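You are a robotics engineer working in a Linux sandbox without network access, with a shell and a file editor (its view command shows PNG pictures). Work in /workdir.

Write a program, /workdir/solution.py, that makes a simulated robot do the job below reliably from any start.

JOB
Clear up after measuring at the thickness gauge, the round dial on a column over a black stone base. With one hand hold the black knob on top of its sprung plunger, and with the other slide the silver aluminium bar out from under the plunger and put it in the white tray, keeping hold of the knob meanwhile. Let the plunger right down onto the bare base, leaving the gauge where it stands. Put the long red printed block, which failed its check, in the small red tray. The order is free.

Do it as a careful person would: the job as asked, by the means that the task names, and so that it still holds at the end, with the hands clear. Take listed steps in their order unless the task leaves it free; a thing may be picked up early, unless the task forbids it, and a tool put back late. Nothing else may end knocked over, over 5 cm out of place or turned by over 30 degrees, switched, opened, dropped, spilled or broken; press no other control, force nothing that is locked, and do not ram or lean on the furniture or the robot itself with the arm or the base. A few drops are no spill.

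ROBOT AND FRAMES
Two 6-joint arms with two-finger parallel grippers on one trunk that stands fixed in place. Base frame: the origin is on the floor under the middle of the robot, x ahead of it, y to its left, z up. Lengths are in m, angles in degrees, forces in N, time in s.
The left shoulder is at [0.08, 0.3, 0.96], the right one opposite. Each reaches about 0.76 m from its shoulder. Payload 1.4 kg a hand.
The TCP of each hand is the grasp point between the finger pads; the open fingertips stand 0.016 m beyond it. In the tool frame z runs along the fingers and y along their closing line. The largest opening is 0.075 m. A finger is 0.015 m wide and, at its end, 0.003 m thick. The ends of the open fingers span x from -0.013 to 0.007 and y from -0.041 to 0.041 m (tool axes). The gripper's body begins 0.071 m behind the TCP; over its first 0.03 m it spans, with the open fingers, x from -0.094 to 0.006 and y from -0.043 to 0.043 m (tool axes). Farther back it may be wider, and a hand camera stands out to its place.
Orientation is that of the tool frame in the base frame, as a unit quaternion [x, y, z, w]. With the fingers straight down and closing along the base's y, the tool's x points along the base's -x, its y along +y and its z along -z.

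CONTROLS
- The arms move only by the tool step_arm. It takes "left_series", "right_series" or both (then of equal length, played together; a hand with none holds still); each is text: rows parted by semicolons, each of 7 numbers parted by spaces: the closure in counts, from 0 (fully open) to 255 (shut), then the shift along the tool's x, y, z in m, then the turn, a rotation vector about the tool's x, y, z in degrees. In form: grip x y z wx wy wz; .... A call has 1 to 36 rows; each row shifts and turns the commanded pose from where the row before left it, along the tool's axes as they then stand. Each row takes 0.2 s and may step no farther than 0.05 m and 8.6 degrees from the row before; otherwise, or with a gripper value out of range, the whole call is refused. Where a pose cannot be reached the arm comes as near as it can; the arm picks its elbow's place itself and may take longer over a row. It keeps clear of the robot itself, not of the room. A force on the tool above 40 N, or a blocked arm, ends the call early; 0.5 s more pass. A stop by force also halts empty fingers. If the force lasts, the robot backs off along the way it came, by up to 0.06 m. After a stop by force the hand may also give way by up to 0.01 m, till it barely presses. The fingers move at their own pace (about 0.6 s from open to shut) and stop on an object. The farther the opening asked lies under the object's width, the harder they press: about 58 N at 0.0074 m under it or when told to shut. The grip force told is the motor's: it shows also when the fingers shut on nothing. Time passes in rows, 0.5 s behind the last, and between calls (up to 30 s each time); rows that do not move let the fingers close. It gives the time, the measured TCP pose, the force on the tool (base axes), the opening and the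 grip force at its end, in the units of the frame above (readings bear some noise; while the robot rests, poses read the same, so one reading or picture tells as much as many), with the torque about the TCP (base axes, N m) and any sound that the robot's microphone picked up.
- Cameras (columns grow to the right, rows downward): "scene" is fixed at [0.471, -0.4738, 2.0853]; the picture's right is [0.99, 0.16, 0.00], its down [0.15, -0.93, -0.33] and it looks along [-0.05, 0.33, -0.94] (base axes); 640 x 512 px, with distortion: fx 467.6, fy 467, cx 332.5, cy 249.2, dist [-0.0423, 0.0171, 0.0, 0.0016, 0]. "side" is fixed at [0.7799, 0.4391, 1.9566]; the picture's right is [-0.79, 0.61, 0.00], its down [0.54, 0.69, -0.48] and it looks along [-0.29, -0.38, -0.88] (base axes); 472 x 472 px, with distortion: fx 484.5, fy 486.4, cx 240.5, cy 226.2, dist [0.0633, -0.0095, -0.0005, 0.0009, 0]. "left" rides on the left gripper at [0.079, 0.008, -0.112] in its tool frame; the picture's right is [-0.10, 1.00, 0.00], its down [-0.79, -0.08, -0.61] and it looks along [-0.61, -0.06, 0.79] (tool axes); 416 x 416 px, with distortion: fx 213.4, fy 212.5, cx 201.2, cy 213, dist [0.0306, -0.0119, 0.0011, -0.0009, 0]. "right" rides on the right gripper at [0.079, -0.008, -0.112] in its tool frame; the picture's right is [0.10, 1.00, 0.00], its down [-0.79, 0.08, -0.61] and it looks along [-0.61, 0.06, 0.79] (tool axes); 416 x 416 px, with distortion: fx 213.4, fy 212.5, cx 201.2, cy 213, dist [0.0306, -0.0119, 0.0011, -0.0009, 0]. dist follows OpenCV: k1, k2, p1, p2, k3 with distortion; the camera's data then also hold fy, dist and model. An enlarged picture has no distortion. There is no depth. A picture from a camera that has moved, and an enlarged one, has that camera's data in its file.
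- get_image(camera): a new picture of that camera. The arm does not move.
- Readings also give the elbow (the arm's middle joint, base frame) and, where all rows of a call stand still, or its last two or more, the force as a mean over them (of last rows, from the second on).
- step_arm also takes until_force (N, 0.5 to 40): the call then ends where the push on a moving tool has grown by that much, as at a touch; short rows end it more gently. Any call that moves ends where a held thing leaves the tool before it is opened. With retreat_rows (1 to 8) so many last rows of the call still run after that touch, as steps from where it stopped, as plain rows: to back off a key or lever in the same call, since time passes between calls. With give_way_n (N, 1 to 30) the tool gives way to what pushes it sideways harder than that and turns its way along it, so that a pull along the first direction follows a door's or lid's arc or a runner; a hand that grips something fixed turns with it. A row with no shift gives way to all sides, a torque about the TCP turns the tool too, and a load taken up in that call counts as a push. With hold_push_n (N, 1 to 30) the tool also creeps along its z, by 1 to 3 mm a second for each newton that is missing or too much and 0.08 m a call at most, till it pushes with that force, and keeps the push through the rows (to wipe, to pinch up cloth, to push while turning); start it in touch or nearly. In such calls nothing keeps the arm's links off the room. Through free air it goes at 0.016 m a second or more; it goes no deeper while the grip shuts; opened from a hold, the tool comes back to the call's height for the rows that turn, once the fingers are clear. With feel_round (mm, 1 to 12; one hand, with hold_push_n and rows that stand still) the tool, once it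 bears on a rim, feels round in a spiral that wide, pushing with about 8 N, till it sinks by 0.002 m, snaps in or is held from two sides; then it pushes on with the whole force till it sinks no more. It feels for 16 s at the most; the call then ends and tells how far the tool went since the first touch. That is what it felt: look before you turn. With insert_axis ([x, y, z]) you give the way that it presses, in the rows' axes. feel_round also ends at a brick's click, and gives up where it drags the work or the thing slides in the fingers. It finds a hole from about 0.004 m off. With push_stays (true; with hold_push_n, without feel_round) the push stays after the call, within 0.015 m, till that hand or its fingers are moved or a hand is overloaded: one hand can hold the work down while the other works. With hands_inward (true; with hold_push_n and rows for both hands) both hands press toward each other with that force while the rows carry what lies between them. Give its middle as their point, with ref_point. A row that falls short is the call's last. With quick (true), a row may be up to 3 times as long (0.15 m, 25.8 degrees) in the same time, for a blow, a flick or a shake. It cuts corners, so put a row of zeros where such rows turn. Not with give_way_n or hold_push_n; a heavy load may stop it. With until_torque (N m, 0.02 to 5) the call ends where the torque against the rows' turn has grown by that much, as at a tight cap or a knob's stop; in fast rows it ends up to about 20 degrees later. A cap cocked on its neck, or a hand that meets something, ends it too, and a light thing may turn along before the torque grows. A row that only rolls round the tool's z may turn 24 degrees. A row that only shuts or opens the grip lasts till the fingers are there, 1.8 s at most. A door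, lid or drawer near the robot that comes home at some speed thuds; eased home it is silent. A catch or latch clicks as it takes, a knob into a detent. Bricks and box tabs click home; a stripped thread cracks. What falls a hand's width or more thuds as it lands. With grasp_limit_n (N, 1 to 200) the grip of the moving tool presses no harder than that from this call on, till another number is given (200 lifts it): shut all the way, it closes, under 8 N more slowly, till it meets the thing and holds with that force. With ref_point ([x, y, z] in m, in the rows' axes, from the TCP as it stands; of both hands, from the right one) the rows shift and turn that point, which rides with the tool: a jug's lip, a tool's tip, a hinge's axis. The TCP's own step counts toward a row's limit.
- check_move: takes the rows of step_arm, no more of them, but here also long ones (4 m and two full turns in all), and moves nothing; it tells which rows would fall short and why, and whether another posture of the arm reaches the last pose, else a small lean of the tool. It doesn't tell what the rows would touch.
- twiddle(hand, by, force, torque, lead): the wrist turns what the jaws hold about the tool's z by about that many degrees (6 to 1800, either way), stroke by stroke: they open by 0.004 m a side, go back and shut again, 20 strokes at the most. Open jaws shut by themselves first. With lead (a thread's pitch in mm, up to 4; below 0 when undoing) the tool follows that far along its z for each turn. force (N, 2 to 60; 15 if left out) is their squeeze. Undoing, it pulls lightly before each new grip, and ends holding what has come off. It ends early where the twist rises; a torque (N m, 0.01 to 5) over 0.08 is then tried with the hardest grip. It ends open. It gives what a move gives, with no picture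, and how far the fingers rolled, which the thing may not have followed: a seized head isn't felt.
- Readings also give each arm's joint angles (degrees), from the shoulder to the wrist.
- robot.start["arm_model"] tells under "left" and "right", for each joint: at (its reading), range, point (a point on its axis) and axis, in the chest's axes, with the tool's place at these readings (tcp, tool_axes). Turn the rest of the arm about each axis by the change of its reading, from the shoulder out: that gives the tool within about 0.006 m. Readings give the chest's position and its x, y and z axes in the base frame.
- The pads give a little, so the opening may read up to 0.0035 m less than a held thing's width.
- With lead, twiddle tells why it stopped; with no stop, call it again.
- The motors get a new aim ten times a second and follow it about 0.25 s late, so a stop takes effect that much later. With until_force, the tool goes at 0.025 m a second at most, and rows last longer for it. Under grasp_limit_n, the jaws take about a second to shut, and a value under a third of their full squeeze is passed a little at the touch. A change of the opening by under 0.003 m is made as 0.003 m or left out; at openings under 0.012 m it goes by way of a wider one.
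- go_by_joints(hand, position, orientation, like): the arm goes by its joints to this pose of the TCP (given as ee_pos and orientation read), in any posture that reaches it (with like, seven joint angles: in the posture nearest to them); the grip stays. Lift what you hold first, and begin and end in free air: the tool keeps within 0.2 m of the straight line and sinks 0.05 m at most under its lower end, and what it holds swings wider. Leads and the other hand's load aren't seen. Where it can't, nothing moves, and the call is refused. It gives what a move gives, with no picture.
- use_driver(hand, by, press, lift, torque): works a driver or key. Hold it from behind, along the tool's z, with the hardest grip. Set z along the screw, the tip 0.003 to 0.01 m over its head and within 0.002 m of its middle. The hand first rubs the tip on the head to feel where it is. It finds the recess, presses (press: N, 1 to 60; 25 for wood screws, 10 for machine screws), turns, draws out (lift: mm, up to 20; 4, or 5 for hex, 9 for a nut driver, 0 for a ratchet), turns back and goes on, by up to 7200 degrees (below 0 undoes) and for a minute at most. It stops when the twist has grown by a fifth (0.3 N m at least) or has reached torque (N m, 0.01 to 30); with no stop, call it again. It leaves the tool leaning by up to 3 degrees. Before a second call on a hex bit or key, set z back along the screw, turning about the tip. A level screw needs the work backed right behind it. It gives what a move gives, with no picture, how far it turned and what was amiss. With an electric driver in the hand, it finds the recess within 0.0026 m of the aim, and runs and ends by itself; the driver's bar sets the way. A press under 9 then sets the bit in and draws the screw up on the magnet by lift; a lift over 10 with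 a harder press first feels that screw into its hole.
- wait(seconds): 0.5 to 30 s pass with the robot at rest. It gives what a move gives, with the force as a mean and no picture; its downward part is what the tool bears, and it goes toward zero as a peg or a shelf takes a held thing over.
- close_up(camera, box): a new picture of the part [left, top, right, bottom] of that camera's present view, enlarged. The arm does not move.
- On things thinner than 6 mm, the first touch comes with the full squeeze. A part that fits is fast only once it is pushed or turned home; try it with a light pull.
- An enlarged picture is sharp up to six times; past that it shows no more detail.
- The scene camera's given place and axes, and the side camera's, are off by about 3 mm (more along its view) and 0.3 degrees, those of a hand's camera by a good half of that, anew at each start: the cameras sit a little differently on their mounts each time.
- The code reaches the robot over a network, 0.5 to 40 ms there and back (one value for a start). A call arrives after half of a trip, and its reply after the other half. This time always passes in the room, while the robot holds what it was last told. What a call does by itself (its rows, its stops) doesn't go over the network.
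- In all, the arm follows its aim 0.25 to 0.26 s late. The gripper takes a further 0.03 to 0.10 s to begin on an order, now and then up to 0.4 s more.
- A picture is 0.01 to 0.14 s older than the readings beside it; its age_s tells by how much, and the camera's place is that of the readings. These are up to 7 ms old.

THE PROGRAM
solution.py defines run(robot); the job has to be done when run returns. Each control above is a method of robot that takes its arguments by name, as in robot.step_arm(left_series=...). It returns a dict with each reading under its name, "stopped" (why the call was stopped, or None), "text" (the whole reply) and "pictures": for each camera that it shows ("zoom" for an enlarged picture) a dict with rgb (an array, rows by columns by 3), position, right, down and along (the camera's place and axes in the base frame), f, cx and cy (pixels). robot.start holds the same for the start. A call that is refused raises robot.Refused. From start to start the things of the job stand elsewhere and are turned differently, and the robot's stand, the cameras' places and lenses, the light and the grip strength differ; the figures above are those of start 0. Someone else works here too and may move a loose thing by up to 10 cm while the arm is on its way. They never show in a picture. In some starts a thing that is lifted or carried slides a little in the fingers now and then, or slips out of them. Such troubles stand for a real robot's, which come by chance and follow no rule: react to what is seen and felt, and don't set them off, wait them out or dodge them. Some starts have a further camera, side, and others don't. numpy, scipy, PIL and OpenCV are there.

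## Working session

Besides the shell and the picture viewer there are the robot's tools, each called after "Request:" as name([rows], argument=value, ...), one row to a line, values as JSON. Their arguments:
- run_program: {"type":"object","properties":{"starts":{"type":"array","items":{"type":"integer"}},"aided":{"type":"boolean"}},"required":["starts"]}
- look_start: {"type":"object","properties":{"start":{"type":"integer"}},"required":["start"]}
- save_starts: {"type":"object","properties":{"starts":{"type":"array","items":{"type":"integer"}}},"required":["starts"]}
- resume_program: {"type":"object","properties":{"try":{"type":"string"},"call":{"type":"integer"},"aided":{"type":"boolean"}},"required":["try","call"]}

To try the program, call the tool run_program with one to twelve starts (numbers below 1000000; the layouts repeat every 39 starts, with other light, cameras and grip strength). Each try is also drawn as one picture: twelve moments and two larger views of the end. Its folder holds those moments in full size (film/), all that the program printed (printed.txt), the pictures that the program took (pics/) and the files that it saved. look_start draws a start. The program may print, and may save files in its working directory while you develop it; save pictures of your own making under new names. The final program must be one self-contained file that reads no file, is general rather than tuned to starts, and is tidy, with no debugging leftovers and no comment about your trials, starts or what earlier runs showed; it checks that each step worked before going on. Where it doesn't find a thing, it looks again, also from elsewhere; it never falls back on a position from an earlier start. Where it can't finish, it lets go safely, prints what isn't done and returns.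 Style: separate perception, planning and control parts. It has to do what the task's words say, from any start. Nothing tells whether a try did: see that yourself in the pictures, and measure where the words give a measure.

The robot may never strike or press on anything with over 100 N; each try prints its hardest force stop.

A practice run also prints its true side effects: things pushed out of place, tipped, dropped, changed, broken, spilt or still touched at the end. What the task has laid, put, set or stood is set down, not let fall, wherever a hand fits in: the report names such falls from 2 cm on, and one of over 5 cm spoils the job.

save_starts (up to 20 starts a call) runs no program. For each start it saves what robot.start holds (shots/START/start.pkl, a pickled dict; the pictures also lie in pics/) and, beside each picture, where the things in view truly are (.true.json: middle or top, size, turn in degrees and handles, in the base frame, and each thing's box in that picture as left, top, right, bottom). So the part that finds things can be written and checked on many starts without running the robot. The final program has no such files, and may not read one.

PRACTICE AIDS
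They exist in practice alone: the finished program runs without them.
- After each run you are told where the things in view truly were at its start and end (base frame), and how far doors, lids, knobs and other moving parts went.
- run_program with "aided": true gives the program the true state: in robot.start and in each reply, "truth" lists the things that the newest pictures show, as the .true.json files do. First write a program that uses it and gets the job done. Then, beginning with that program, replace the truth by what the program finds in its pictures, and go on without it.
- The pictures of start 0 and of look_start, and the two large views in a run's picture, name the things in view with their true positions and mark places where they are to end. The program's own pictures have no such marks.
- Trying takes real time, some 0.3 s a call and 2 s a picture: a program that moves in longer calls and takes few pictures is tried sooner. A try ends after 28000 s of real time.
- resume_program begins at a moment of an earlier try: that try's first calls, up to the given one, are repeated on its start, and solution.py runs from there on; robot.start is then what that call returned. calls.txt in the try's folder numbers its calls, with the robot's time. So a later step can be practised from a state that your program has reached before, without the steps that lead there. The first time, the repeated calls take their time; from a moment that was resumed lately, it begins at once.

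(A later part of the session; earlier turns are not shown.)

Request:
run_program(starts=[934,935,936,937,938,939,940,941,942,943])

```text
start 934: the program ran to its end; ended at 206 s after 161 calls; force stops 0; side effects: none; picture: runs/083_start934/film.png
truly, at the start (base frame, m): thickness gauge lifting knob middle [0.497, 0.03, 1.087], slid to 0.0195 (shut 0.0, open 0.04); profile offcut middle [0.502, 0.04, 0.91], turned -90.0 degrees; flake tray middle [0.54, 0.391, 0.88], turned -69.0 degrees; rough printed block middle [0.551, -0.156, 0.872], turned -103.0 degrees; red parts tray middle [0.513, -0.452, 0.873], turned 14.0 degrees; thickness gauge middle [0.53, 0.03, 0.975], turned -90.0 degrees; assembly bench prints drawer middle [0.646, -0.42, 0.745], slid to 0.0 (shut 0.0, open 0.33); assembly bench fittings drawer middle [0.646, 0.13, 0.745], slid to 0.0 (shut 0.0, open 0.33); thickness gauge power switch middle [0.56, 0.03, 1.037], turned to -12.0 degrees (shut -12.0, open 12.0); printed gear middle [0.76, 0.32, 0.869], turned -90.0 degrees; ribbon roll middle [0.78, -0.29, 0.881], turned -90.0 degrees; battery cell middle [0.765, -0.41, 0.869], turned -90.0 degrees; ribbon roll middle [0.78, -0.2, 0.881], turned -90.0 degrees; printed knob middle [0.75, -0.12, 0.871], turned -90.0 degrees; printed housing middle [0.78, 0.41, 0.869], turned -90.0 degrees; first printed roller bearing middle [0.79, 0.23, 0.879], slid to 0.0 (shut 0.0, open 0.006)
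truly, at the end (base frame, m): thickness gauge lifting knob middle [0.497, 0.03, 1.067], slid to -0.0 (shut 0.0, open 0.04); profile offcut middle [0.541, 0.392, 0.874], turned -15.0 degrees; flake tray middle [0.54, 0.391, 0.88], turned -69.0 degrees; rough printed block middle [0.515, -0.457, 0.876], turned -77.0 degrees; red parts tray middle [0.514, -0.453, 0.873], turned 14.0 degrees; assembly bench prints drawer middle [0.646, -0.42, 0.745], slid to 0.0 (shut 0.0, open 0.33); thickness gauge zero button middle [0.48, 0.03, 1.003], slid to -0.0 (shut 0.0, open 0.003)
truly, parts that move: thickness gauge lifting knob slides from 0 (shut) to 40 (open) mm: 19.5 at the start, -0 to 30.2 on the way, -0 at the end; assembly bench prints drawer slides from 0 (shut) to 330 (open) mm: 0 at the start, 0 to 0 on the way, 0 at the end; assembly bench fittings drawer slides from 0 (shut) to 330 (open) mm: 0 at the start, 0 to 0 on the way, 0 at the end; thickness gauge power switch turns from -12 (shut) to 12 (open) degrees: -12 at the start, -12 to -12 on the way, -12 at the end; first printed roller bearing slides from 0 (shut) to 6 (open) mm: 0 at the start, 0 to 0 on the way, 0 at the end; second printed roller bearing slides from 0 (shut) to 6 (open) mm: 0 at the start, 0 to 0 on the way, 0 at the end; thickness gauge zero button slides from 0 (shut) to 3 (open) mm: -0 at the start, -0 to -0 on the way, -0 at the end; third printed roller bearing slides from 0 (shut) to 6 (open) mm: 0 at the start, 0 to 0 on the way, 0 at the end

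start 935: the program ran to its end; ended at 202 s after 168 calls; force stops 0; side effects: none; picture: runs/083_start935/film.png
truly, at the start (base frame, m): thickness gauge lifting knob middle [0.547, -0.02, 1.087], slid to 0.0195 (shut 0.0, open 0.04); profile offcut middle [0.552, -0.01, 0.91], turned -90.0 degrees; flake tray middle [0.665, 0.287, 0.88], turned 101.0 degrees; rough printed block middle [0.722, -0.261, 0.872], turned 140.0 degrees; red parts tray middle [0.693, -0.372, 0.873], turned -20.0 degrees; thickness gauge zero button middle [0.53, -0.02, 1.003], slid to -0.0 (shut 0.0, open 0.003); thickness gauge middle [0.58, -0.02, 0.975], turned -90.0 degrees; assembly bench prints drawer middle [0.696, -0.47, 0.745], slid to 0.0 (shut 0.0, open 0.33); thickness gauge power switch middle [0.61, -0.02, 1.037], turned to -12.0 degrees (shut -12.0, open 12.0); assembly bench fittings drawer middle [0.696, 0.08, 0.745], slid to 0.0 (shut 0.0, open 0.33); printed gear middle [0.81, 0.27, 0.869], turned -90.0 degrees; printed knob middle [0.8, -0.17, 0.871], turned -90.0 degrees; ribbon roll middle [0.83, -0.34, 0.881], turned -90.0 degrees; ribbon roll middle [0.83, -0.25, 0.881], turned -90.0 degrees; printed housing middle [0.83, 0.36, 0.869], turned -90.0 degrees; battery cell middle [0.815, -0.46, 0.869], turned -90.0 degrees
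truly, at the end (base frame, m): thickness gauge lifting knob middle [0.547, -0.02, 1.067], slid to -0.0 (shut 0.0, open 0.04); profile offcut middle [0.667, 0.289, 0.874], turned -26.0 degrees; flake tray middle [0.665, 0.287, 0.88], turned 101.0 degrees; rough printed block middle [0.706, -0.373, 0.876], turned 73.0 degrees; red parts tray middle [0.704, -0.376, 0.873], turned -17.0 degrees
truly, parts that move: thickness gauge lifting knob slides from 0 (shut) to 40 (open) mm: 19.5 at the start, -0 to 32 on the way, -0 at the end; thickness gauge zero button slides from 0 (shut) to 3 (open) mm: -0 at the start, -0 to -0 on the way, -0 at the end; assembly bench prints drawer slides from 0 (shut) to 330 (open) mm: 0 at the start, 0 to 0 on the way, 0 at the end; thickness gauge power switch turns from -12 (shut) to 12 (open) degrees: -12 at the start, -12 to -12 on the way, -12 at the end; assembly bench fittings drawer slides from 0 (shut) to 330 (open) mm: 0 at the start, 0 to 0 on the way, 0 at the end; tag printer print button slides from 0 (shut) to 3 (open) mm: -0 at the start, -0 to -0 on the way, -0 at the end; cell tester cradle spring contact slides from 0 (shut) to 5 (open) mm: -0 at the start, -0 to -0 on the way, -0 at the end; second printed roller bearing slides from 0 (shut) to 6 (open) mm: 0 at the start, 0 to 0 on the way, 0 at the end

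start 936: the program ran to its end; ended at 291 s after 189 calls; force stops 0; side effects: none; picture: runs/083_start936/film.png
truly, at the start (base frame, m): thickness gauge lifting knob middle [0.497, -0.02, 1.087], slid to 0.0195 (shut 0.0, open 0.04); profile offcut middle [0.502, -0.01, 0.91], turned -90.0 degrees; flake tray middle [0.555, 0.307, 0.88], turned 165.0 degrees; rough printed block middle [0.493, -0.326, 0.872], turned -7.0 degrees; red parts tray middle [0.586, -0.488, 0.873], turned 111.0 degrees; thickness gauge middle [0.53, -0.02, 0.975], turned -90.0 degrees; thickness gauge zero button middle [0.48, -0.02, 1.003], slid to -0.0 (shut 0.0, open 0.003); assembly bench prints drawer middle [0.646, -0.47, 0.745], slid to 0.0 (shut 0.0, open 0.33); thickness gauge power switch middle [0.56, -0.02, 1.037], turned to -12.0 degrees (shut -12.0, open 12.0); assembly bench fittings drawer middle [0.646, 0.08, 0.745], slid to 0.0 (shut 0.0, open 0.33); printed gear middle [0.76, 0.27, 0.869], turned -90.0 degrees; printed knob middle [0.75, -0.17, 0.871], turned -90.0 degrees; ribbon roll middle [0.78, -0.34, 0.881], turned -90.0 degrees; ribbon roll middle [0.78, -0.25, 0.881], turned -90.0 degrees; printed housing middle [0.78, 0.36, 0.869], turned -90.0 degrees; battery cell middle [0.765, -0.46, 0.869], turned -90.0 degrees
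truly, at the end (base frame, m): thickness gauge lifting knob middle [0.497, -0.02, 1.067], slid to -0.0 (shut 0.0, open 0.04); profile offcut middle [0.554, 0.309, 0.874], turned 39.0 degrees; flake tray middle [0.555, 0.307, 0.88], turned 165.0 degrees; rough printed block middle [0.588, -0.485, 0.876], turned -157.0 degrees; red parts tray middle [0.589, -0.483, 0.873], turned 114.0 degrees; assembly bench prints drawer middle [0.646, -0.47, 0.745], slid to 0.0 (shut 0.0, open 0.33)
truly, parts that move: thickness gauge lifting knob slides from 0 (shut) to 40 (open) mm: 19.5 at the start, -0 to 29.1 on the way, -0 at the end; thickness gauge zero button slides from 0 (shut) to 3 (open) mm: -0 at the start, -0 to -0 on the way, -0 at the end; assembly bench prints drawer slides from 0 (shut) to 330 (open) mm: 0 at the start, 0 to 0 on the way, 0 at the end; thickness gauge power switch turns from -12 (shut) to 12 (open) degrees: -12 at the start, -12 to -12 on the way, -12 at the end; assembly bench fittings drawer slides from 0 (shut) to 330 (open) mm: 0 at the start, 0 to 0 on the way, 0 at the end; tag printer power switch turns from -12 (shut) to 12 (open) degrees: -12 at the start, -12 to -12 on the way, -12 at the end; cell tester test button slides from 0 (shut) to 3 (open) mm: -0 at the start, -0 to -0 on the way, -0 at the end; second printed roller bearing slides from 0 (shut) to 6 (open) mm: 0 at the start, 0 to 0 on the way, 0 at the end

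start 937: the program ran to its end; ended at 256 s after 187 calls; force stops 0; side effects: none; picture: runs/083_start937/film.png
truly, at the start (base frame, m): thickness gauge lifting knob middle [0.547, 0.03, 1.087], slid to 0.0195 (shut 0.0, open 0.04); profile offcut middle [0.552, 0.04, 0.91], turned -90.0 degrees; flake tray middle [0.576, 0.287, 0.88], turned 107.0 degrees; rough printed block middle [0.62, -0.092, 0.872], turned -135.0 degrees; red parts tray middle [0.727, -0.277, 0.873], turned -67.0 degrees; thickness gauge zero button middle [0.53, 0.03, 1.003], slid to -0.0 (shut 0.0, open 0.003); thickness gauge middle [0.58, 0.03, 0.975], turned -90.0 degrees; assembly bench prints drawer middle [0.696, -0.42, 0.745], slid to 0.0 (shut 0.0, open 0.33); assembly bench fittings drawer middle [0.696, 0.13, 0.745], slid to 0.0 (shut 0.0, open 0.33); thickness gauge power switch middle [0.61, 0.03, 1.037], turned to -12.0 degrees (shut -12.0, open 12.0); printed gear middle [0.81, 0.32, 0.869], turned -90.0 degrees; battery cell middle [0.815, -0.41, 0.869], turned -90.0 degrees; ribbon roll middle [0.83, -0.29, 0.881], turned -90.0 degrees; printed knob middle [0.8, -0.12, 0.871], turned -90.0 degrees; ribbon roll middle [0.83, -0.2, 0.881], turned -90.0 degrees; printed housing middle [0.83, 0.41, 0.869], turned -90.0 degrees
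truly, at the end (base frame, m): thickness gauge lifting knob middle [0.547, 0.03, 1.067], slid to -0.0 (shut 0.0, open 0.04); profile offcut middle [0.581, 0.288, 0.874], turned -19.0 degrees; flake tray middle [0.576, 0.287, 0.88], turned 107.0 degrees; rough printed block middle [0.73, -0.277, 0.876], turned -158.0 degrees; red parts tray middle [0.728, -0.277, 0.873], turned -67.0 degrees
truly, parts that move: thickness gauge lifting knob slides from 0 (shut) to 40 (open) mm: 19.5 at the start, -0 to 31.9 on the way, -0 at the end; thickness gauge zero button slides from 0 (shut) to 3 (open) mm: -0 at the start, -0 to -0 on the way, -0 at the end; assembly bench prints drawer slides from 0 (shut) to 330 (open) mm: 0 at the start, 0 to 0 on the way, 0 at the end; assembly bench fittings drawer slides from 0 (shut) to 330 (open) mm: 0 at the start, 0 to 0 on the way, 0 at the end; thickness gauge power switch turns from -12 (shut) to 12 (open) degrees: -12 at the start, -12 to -12 on the way, -12 at the end; tag printer print button slides from 0 (shut) to 3 (open) mm: -0 at the start, -0 to -0 on the way, -0 at the end; cell tester cradle spring contact slides from 0 (shut) to 5 (open) mm: -0 at the start, -0 to -0 on the way, -0 at the end; second printed roller bearing slides from 0 (shut) to 6 (open) mm: 0 at the start, 0 to 0 on the way, 0 at the end

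start 938: the program ran to its end; ended at 183 s after 149 calls; force stops 0; side effects: none; picture: runs/083_start938/film.png
truly, at the start (base frame, m): thickness gauge lifting knob middle [0.497, -0.02, 1.087], slid to 0.0195 (shut 0.0, open 0.04); profile offcut middle [0.502, -0.01, 0.91], turned -90.0 degrees; flake tray middle [0.593, 0.198, 0.88], turned 78.0 degrees; rough printed block middle [0.626, -0.275, 0.872], turned 91.0 degrees; red parts tray middle [0.614, -0.405, 0.873], turned 116.0 degrees; thickness gauge middle [0.53, -0.02, 0.975], turned -90.0 degrees; thickness gauge zero button middle [0.48, -0.02, 1.003], slid to -0.0 (shut 0.0, open 0.003); assembly bench prints drawer middle [0.646, -0.47, 0.745], slid to 0.0 (shut 0.0, open 0.33); thickness gauge power switch middle [0.56, -0.02, 1.037], turned to -12.0 degrees (shut -12.0, open 12.0); assembly bench fittings drawer middle [0.646, 0.08, 0.745], slid to 0.0 (shut 0.0, open 0.33); printed gear middle [0.76, 0.27, 0.869], turned -90.0 degrees; printed knob middle [0.75, -0.17, 0.871], turned -90.0 degrees; ribbon roll middle [0.78, -0.34, 0.881], turned -90.0 degrees; ribbon roll middle [0.78, -0.25, 0.881], turned -90.0 degrees; printed housing middle [0.78, 0.36, 0.869], turned -90.0 degrees; battery cell middle [0.765, -0.46, 0.869], turned -90.0 degrees
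truly, at the end (base frame, m): thickness gauge lifting knob middle [0.497, -0.02, 1.067], slid to -0.0 (shut 0.0, open 0.04); profile offcut middle [0.595, 0.197, 0.874], turned -47.0 degrees; flake tray middle [0.593, 0.198, 0.88], turned 78.0 degrees; rough printed block middle [0.61, -0.404, 0.876], turned 28.0 degrees; red parts tray middle [0.611, -0.403, 0.873], turned 118.0 degrees; assembly bench prints drawer middle [0.646, -0.47, 0.745], slid to 0.0 (shut 0.0, open 0.33)
truly, parts that move: thickness gauge lifting knob slides from 0 (shut) to 40 (open) mm: 19.5 at the start, -0 to 30 on the way, -0 at the end; thickness gauge zero button slides from 0 (shut) to 3 (open) mm: -0 at the start, -0 to -0 on the way, -0 at the end; assembly bench prints drawer slides from 0 (shut) to 330 (open) mm: 0 at the start, 0 to 0 on the way, 0 at the end; thickness gauge power switch turns from -12 (shut) to 12 (open) degrees: -12 at the start, -12 to -12 on the way, -12 at the end; assembly bench fittings drawer slides from 0 (shut) to 330 (open) mm: 0 at the start, 0 to 0 on the way, 0 at the end; tag printer print button slides from 0 (shut) to 3 (open) mm: -0 at the start, -0 to -0 on the way, -0 at the end; second printed roller bearing slides from 0 (shut) to 6 (open) mm: 0 at the start, 0 to 0 on the way, 0 at the end; first printed roller bearing slides from 0 (shut) to 6 (open) mm: 0 at the start, 0 to 0 on the way, 0 at the end

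start 939: the program ran to its end; ended at 215 s after 160 calls; force stops 0; side effects: none; picture: runs/083_start939/film.png
truly, at the start (base frame, m): thickness gauge lifting knob middle [0.497, -0.02, 1.087], slid to 0.0195 (shut 0.0, open 0.04); profile offcut middle [0.502, -0.01, 0.91], turned -90.0 degrees; flake tray middle [0.552, 0.258, 0.88], turned -61.0 degrees; rough printed block middle [0.674, -0.244, 0.872], turned -173.0 degrees; red parts tray middle [0.532, -0.374, 0.873], turned 4.0 degrees; thickness gauge middle [0.53, -0.02, 0.975], turned -90.0 degrees; thickness gauge zero button middle [0.48, -0.02, 1.003], slid to -0.0 (shut 0.0, open 0.003); assembly bench prints drawer middle [0.646, -0.47, 0.745], slid to 0.0 (shut 0.0, open 0.33); thickness gauge power switch middle [0.56, -0.02, 1.037], turned to -12.0 degrees (shut -12.0, open 12.0); assembly bench fittings drawer middle [0.646, 0.08, 0.745], slid to 0.0 (shut 0.0, open 0.33); printed gear middle [0.76, 0.27, 0.869], turned -90.0 degrees; printed knob middle [0.75, -0.17, 0.871], turned -90.0 degrees; ribbon roll middle [0.78, -0.34, 0.881], turned -90.0 degrees; ribbon roll middle [0.78, -0.25, 0.881], turned -90.0 degrees; printed housing middle [0.78, 0.36, 0.869], turned -90.0 degrees; battery cell middle [0.765, -0.46, 0.869], turned -90.0 degrees
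truly, at the end (base frame, m): thickness gauge lifting knob middle [0.497, -0.02, 1.067], slid to -0.0 (shut 0.0, open 0.04); profile offcut middle [0.557, 0.258, 0.874], turned -4.0 degrees; flake tray middle [0.552, 0.258, 0.88], turned -61.0 degrees; rough printed block middle [0.533, -0.374, 0.876], turned 93.0 degrees; red parts tray middle [0.533, -0.374, 0.873], turned 3.0 degrees; assembly bench prints drawer middle [0.646, -0.47, 0.745], slid to 0.0 (shut 0.0, open 0.33)
truly, parts that move: thickness gauge lifting knob slides from 0 (shut) to 40 (open) mm: 19.5 at the start, 0 to 28.7 on the way, -0 at the end; thickness gauge zero button slides from 0 (shut) to 3 (open) mm: -0 at the start, -0 to -0 on the way, -0 at the end; assembly bench prints drawer slides from 0 (shut) to 330 (open) mm: 0 at the start, 0 to 0 on the way, 0 at the end; thickness gauge power switch turns from -12 (shut) to 12 (open) degrees: -12 at the start, -12 to -12 on the way, -12 at the end; assembly bench fittings drawer slides from 0 (shut) to 330 (open) mm: 0 at the start, 0 to 0 on the way, 0 at the end; second printed roller bearing slides from 0 (shut) to 6 (open) mm: 0 at the start, 0 to 0 on the way, 0 at the end; first printed roller bearing slides from 0 (shut) to 6 (open) mm: 0 at the start, 0 to 0 on the way, 0 at the end; third printed roller bearing slides from 0 (shut) to 6 (open) mm: 0 at the start, 0 to 0 on the way, 0 at the end

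start 940: the program ran to its end; ended at 451 s after 333 calls; force stops 0; side effects: none; picture: runs/083_start940/film.png
truly, at the start (base frame, m): thickness gauge lifting knob middle [0.547, -0.32, 1.087], slid to 0.0195 (shut 0.0, open 0.04); profile offcut middle [0.552, -0.31, 0.91], turned -90.0 degrees; flake tray middle [0.699, -0.152, 0.88], turned -23.0 degrees; rough printed block middle [0.622, -0.587, 0.872], turned 72.0 degrees; red parts tray middle [0.621, -0.712, 0.873], turned 180.0 degrees; thickness gauge middle [0.58, -0.32, 0.975], turned -90.0 degrees; assembly bench swatches drawer middle [0.696, 0.33, 0.745], slid to 0.0 (shut 0.0, open 0.33); thickness gauge power switch middle [0.61, -0.32, 1.037], turned to -12.0 degrees (shut -12.0, open 12.0); assembly bench fittings drawer middle [0.696, -0.22, 0.745], slid to 0.0 (shut 0.0, open 0.33)
truly, at the end (base frame, m): thickness gauge lifting knob middle [0.547, -0.32, 1.067], slid to -0.0 (shut 0.0, open 0.04); profile offcut middle [0.703, -0.153, 0.874], turned -76.0 degrees; flake tray middle [0.699, -0.151, 0.88], turned -22.0 degrees; rough printed block middle [0.615, -0.71, 0.876], turned 88.0 degrees; red parts tray middle [0.615, -0.71, 0.873], turned 179.0 degrees; thickness gauge zero button middle [0.53, -0.32, 1.003], slid to -0.0 (shut 0.0, open 0.003); thickness gauge middle [0.58, -0.32, 0.975], turned -90.0 degrees; thickness gauge power switch middle [0.61, -0.32, 1.037], turned to -12.0 degrees (shut -12.0, open 12.0)
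truly, parts that move: thickness gauge lifting knob slides from 0 (shut) to 40 (open) mm: 19.5 at the start, -0 to 34.4 on the way, -0 at the end; assembly bench swatches drawer slides from 0 (shut) to 330 (open) mm: 0 at the start, 0 to 0 on the way, 0 at the end; thickness gauge power switch turns from -12 (shut) to 12 (open) degrees: -12 at the start, -12 to -12 on the way, -12 at the end; assembly bench fittings drawer slides from 0 (shut) to 330 (open) mm: 0 at the start, 0 to 0 on the way, 0 at the end; thickness gauge zero button slides from 0 (shut) to 3 (open) mm: -0 at the start, -0 to -0 on the way, -0 at the end; assembly bench prints drawer slides from 0 (shut) to 330 (open) mm: 0 at the start, 0 to 0 on the way, 0 at the end; cell tester cradle spring contact slides from 0 (shut) to 5 (open) mm: -0 at the start, -0 to -0 on the way, -0 at the end; second printed roller bearing slides from 0 (shut) to 6 (open) mm: 0 at the start, 0 to 0 on the way, 0 at the end

start 941: the program ran to its end; ended at 185 s after 158 calls; force stops 0; side effects: none; picture: runs/083_start941/film.png
truly, at the start (base frame, m): thickness gauge lifting knob middle [0.497, 0.08, 1.087], slid to 0.0195 (shut 0.0, open 0.04); profile offcut middle [0.502, 0.09, 0.91], turned -90.0 degrees; flake tray middle [0.563, 0.304, 0.88], turned 153.0 degrees; rough printed block middle [0.566, -0.276, 0.872], turned 180.0 degrees; red parts tray middle [0.483, -0.324, 0.873], turned 174.0 degrees; thickness gauge middle [0.53, 0.08, 0.975], turned -90.0 degrees; assembly bench prints drawer middle [0.646, -0.37, 0.745], slid to 0.0 (shut 0.0, open 0.33); assembly bench fittings drawer middle [0.646, 0.18, 0.745], slid to 0.0 (shut 0.0, open 0.33); thickness gauge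 power switch middle [0.56, 0.08, 1.037], turned to -12.0 degrees (shut -12.0, open 12.0); printed gear middle [0.76, 0.37, 0.869], turned -90.0 degrees; battery cell middle [0.765, -0.36, 0.869], turned -90.0 degrees; ribbon roll middle [0.78, -0.24, 0.881], turned -90.0 degrees; printed bracket middle [0.75, 0.12, 0.877], turned -90.0 degrees; first printed roller bearing middle [0.79, 0.28, 0.879], slid to 0.0 (shut 0.0, open 0.006); printed roller middle [0.79, 0.28, 0.868], turned -90.0 degrees; battery cell middle [0.765, -0.45, 0.869], turned -90.0 degrees
truly, at the end (base frame, m): thickness gauge lifting knob middle [0.497, 0.08, 1.067], slid to -0.0 (shut 0.0, open 0.04); profile offcut middle [0.567, 0.307, 0.874], turned 28.0 degrees; flake tray middle [0.563, 0.304, 0.88], turned 153.0 degrees; rough printed block middle [0.488, -0.321, 0.876], turned 87.0 degrees; red parts tray middle [0.488, -0.325, 0.873], turned 177.0 degrees; thickness gauge middle [0.53, 0.08, 0.975], turned -90.0 degrees; thickness gauge power switch middle [0.56, 0.08, 1.037], turned to -12.0 degrees (shut -12.0, open 12.0); assembly bench prints drawer middle [0.646, -0.37, 0.745], slid to 0.0 (shut 0.0, open 0.33)
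truly, parts that move: thickness gauge lifting knob slides from 0 (shut) to 40 (open) mm: 19.5 at the start, -0 to 31.2 on the way, -0 at the end; assembly bench prints drawer slides from 0 (shut) to 330 (open) mm: 0 at the start, 0 to 0 on the way, 0 at the end; assembly bench fittings drawer slides from 0 (shut) to 330 (open) mm: 0 at the start, 0 to 0 on the way, 0 at the end; thickness gauge power switch turns from -12 (shut) to 12 (open) degrees: -12 at the start, -12 to -12 on the way, -12 at the end; first printed roller bearing slides from 0 (shut) to 6 (open) mm: 0 at the start, 0 to 0 on the way, 0 at the end; second printed roller bearing slides from 0 (shut) to 6 (open) mm: 0 at the start, 0 to 0 on the way, 0 at the end; thickness gauge zero button slides from 0 (shut) to 3 (open) mm: -0 at the start, -0 to -0 on the way, -0 at the end; third printed roller bearing slides from 0 (shut) to 6 (open) mm: 0 at the start, 0 to 0 on the way, 0 at the end

start 942: the program ran to its end; ended at 184 s after 146 calls; force stops 0; side effects: none; picture: runs/083_start942/film.png
truly, at the start (base frame, m): thickness gauge lifting knob middle [0.497, 0.08, 1.087], slid to 0.0195 (shut 0.0, open 0.04); profile offcut middle [0.502, 0.09, 0.91], turned -90.0 degrees; flake tray middle [0.562, 0.278, 0.88], turned -12.0 degrees; rough printed block middle [0.509, -0.079, 0.872], turned 138.0 degrees; red parts tray middle [0.6, -0.394, 0.873], turned -129.0 degrees; thickness gauge middle [0.53, 0.08, 0.975], turned -90.0 degrees; assembly bench prints drawer middle [0.646, -0.37, 0.745], slid to 0.0 (shut 0.0, open 0.33); assembly bench fittings drawer middle [0.646, 0.18, 0.745], slid to 0.0 (shut 0.0, open 0.33); thickness gauge power switch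 middle [0.56, 0.08, 1.037], turned to -12.0 degrees (shut -12.0, open 12.0); printed gear middle [0.76, 0.37, 0.869], turned -90.0 degrees; battery cell middle [0.765, -0.36, 0.869], turned -90.0 degrees; ribbon roll middle [0.78, -0.24, 0.881], turned -90.0 degrees; first printed roller bearing middle [0.79, 0.28, 0.879], slid to 0.0 (shut 0.0, open 0.006); printed roller middle [0.79, 0.28, 0.868], turned -90.0 degrees; printed bracket middle [0.75, 0.12, 0.877], turned -90.0 degrees; battery cell middle [0.765, -0.45, 0.869], turned -90.0 degrees
truly, at the end (base frame, m): thickness gauge lifting knob middle [0.497, 0.08, 1.067], slid to -0.0 (shut 0.0, open 0.04); profile offcut middle [0.564, 0.281, 0.874], turned 42.0 degrees; flake tray middle [0.562, 0.278, 0.88], turned -12.0 degrees; rough printed block middle [0.596, -0.398, 0.876], turned 138.0 degrees; red parts tray middle [0.594, -0.399, 0.873], turned -133.0 degrees; thickness gauge zero button middle [0.481, 0.08, 1.003], slid to -0.0 (shut 0.0, open 0.003); assembly bench prints drawer middle [0.646, -0.37, 0.745], slid to 0.0 (shut 0.0, open 0.33); thickness gauge middle [0.53, 0.08, 0.975], turned -90.0 degrees; thickness gauge power switch middle [0.56, 0.08, 1.037], turned to -12.0 degrees (shut -12.0, open 12.0)
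truly, parts that move: thickness gauge lifting knob slides from 0 (shut) to 40 (open) mm: 19.5 at the start, -0 to 33.7 on the way, -0 at the end; assembly bench prints drawer slides from 0 (shut) to 330 (open) mm: 0 at the start, 0 to 0 on the way, 0 at the end; assembly bench fittings drawer slides from 0 (shut) to 330 (open) mm: 0 at the start, 0 to 0 on the way, 0 at the end; thickness gauge power switch turns from -12 (shut) to 12 (open) degrees: -12 at the start, -12 to -12 on the way, -12 at the end; first printed roller bearing slides from 0 (shut) to 6 (open) mm: 0 at the start, 0 to 0 on the way, 0 at the end; thickness gauge zero button slides from 0 (shut) to 3 (open) mm: -0 at the start, -0 to -0 on the way, -0 at the end; cell tester cradle spring contact slides from 0 (shut) to 5 (open) mm: -0 at the start, -0 to -0 on the way, -0 at the end; second printed roller bearing slides from 0 (shut) to 6 (open) mm: 0 at the start, 0 to 0 on the way, 0 at the end

start 943: the program ran to its end; ended at 399 s after 293 calls; force stops 0; side effects: none; picture: runs/083_start943/film.png
truly, at the start (base frame, m): thickness gauge lifting knob middle [0.497, -0.37, 1.087], slid to 0.0195 (shut 0.0, open 0.04); profile offcut middle [0.502, -0.36, 0.91], turned -90.0 degrees; flake tray middle [0.656, -0.219, 0.88], turned 177.0 degrees; rough printed block middle [0.665, -0.595, 0.872], turned -144.0 degrees; red parts tray middle [0.596, -0.72, 0.873], turned -164.0 degrees; assembly bench swatches drawer middle [0.646, 0.28, 0.745], slid to 0.0 (shut 0.0, open 0.33); thickness gauge zero button middle [0.48, -0.37, 1.003], slid to -0.0 (shut 0.0, open 0.003); thickness gauge middle [0.53, -0.37, 0.975], turned -90.0 degrees; printed housing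 middle [0.79, 0.1, 0.869], turned -90.0 degrees
truly, at the end (base frame, m): thickness gauge lifting knob middle [0.497, -0.37, 1.067], slid to -0.0 (shut 0.0, open 0.04); profile offcut middle [0.664, -0.217, 0.874], turned -59.0 degrees; flake tray middle [0.659, -0.22, 0.88], turned 177.0 degrees; rough printed block middle [0.575, -0.71, 0.876], turned -98.0 degrees; red parts tray middle [0.573, -0.709, 0.873], turned 172.0 degrees; thickness gauge zero button middle [0.48, -0.37, 1.003], slid to -0.0 (shut 0.0, open 0.003); thickness gauge middle [0.53, -0.37, 0.975], turned -90.0 degrees; thickness gauge power switch middle [0.56, -0.37, 1.037], turned to -12.0 degrees (shut -12.0, open 12.0)
truly, parts that move: thickness gauge lifting knob slides from 0 (shut) to 40 (open) mm: 19.5 at the start, -0 to 31.4 on the way, -0 at the end; assembly bench swatches drawer slides from 0 (shut) to 330 (open) mm: 0 at the start, 0 to 0 on the way, 0 at the end; thickness gauge zero button slides from 0 (shut) to 3 (open) mm: -0 at the start, -0 to -0 on the way, -0 at the end; thickness gauge power switch turns from -12 (shut) to 12 (open) degrees: -12 at the start, -12 to -12 on the way, -12 at the end; assembly bench fittings drawer slides from 0 (shut) to 330 (open) mm: 0 at the start, 0 to 0 on the way, 0 at the end; assembly bench prints drawer slides from 0 (shut) to 330 (open) mm: 0 at the start, 0 to 0 on the way, 0 at the end; second printed roller bearing slides from 0 (shut) to 6 (open) mm: 0 at the start, 0 to 0 on the way, 0 at the end; first printed roller bearing slides from 0 (shut) to 6 (open) mm: 0 at the start, 0 to 0 on the way, 0 at the end
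```

```bash
cd /workdir; for d in runs/083_*; do echo "$d: $(wc -c < $d/printed.txt) bytes printed; $(grep -ciE 'thud|left the tool|slip' $d/calls.txt) slip/thud lines"; cat $d/printed.txt; done; cmp solution.py dev/final_v26.py && echo "solution == v26"; head -5 runs/083_start943/calls.txt | cut -c1-200; ls runs/083_start943
```

```text
runs/083_start934: 0 bytes printed; 0 slip/thud lines
runs/083_start935: 0 bytes printed; 0 slip/thud lines
runs/083_start936: 0 bytes printed; 0 slip/thud lines
runs/083_start937: 0 bytes printed; 0 slip/thud lines
runs/083_start938: 0 bytes printed; 0 slip/thud lines
runs/083_start939: 0 bytes printed; 0 slip/thud lines
runs/083_start940: 0 bytes printed; 0 slip/thud lines
runs/083_start941: 0 bytes printed; 0 slip/thud lines
runs/083_start942: 0 bytes printed; 0 slip/thud lines
runs/083_start943: 0 bytes printed; 0 slip/thud lines
solution == v26
1 2.2 s step_arm
2 5.3 s step_arm
3 8.5 s step_arm
4 9.4 s step_arm
5 9.4 s close_up
calls.txt
film
film.png
pics
printed.txt
solution.py
```

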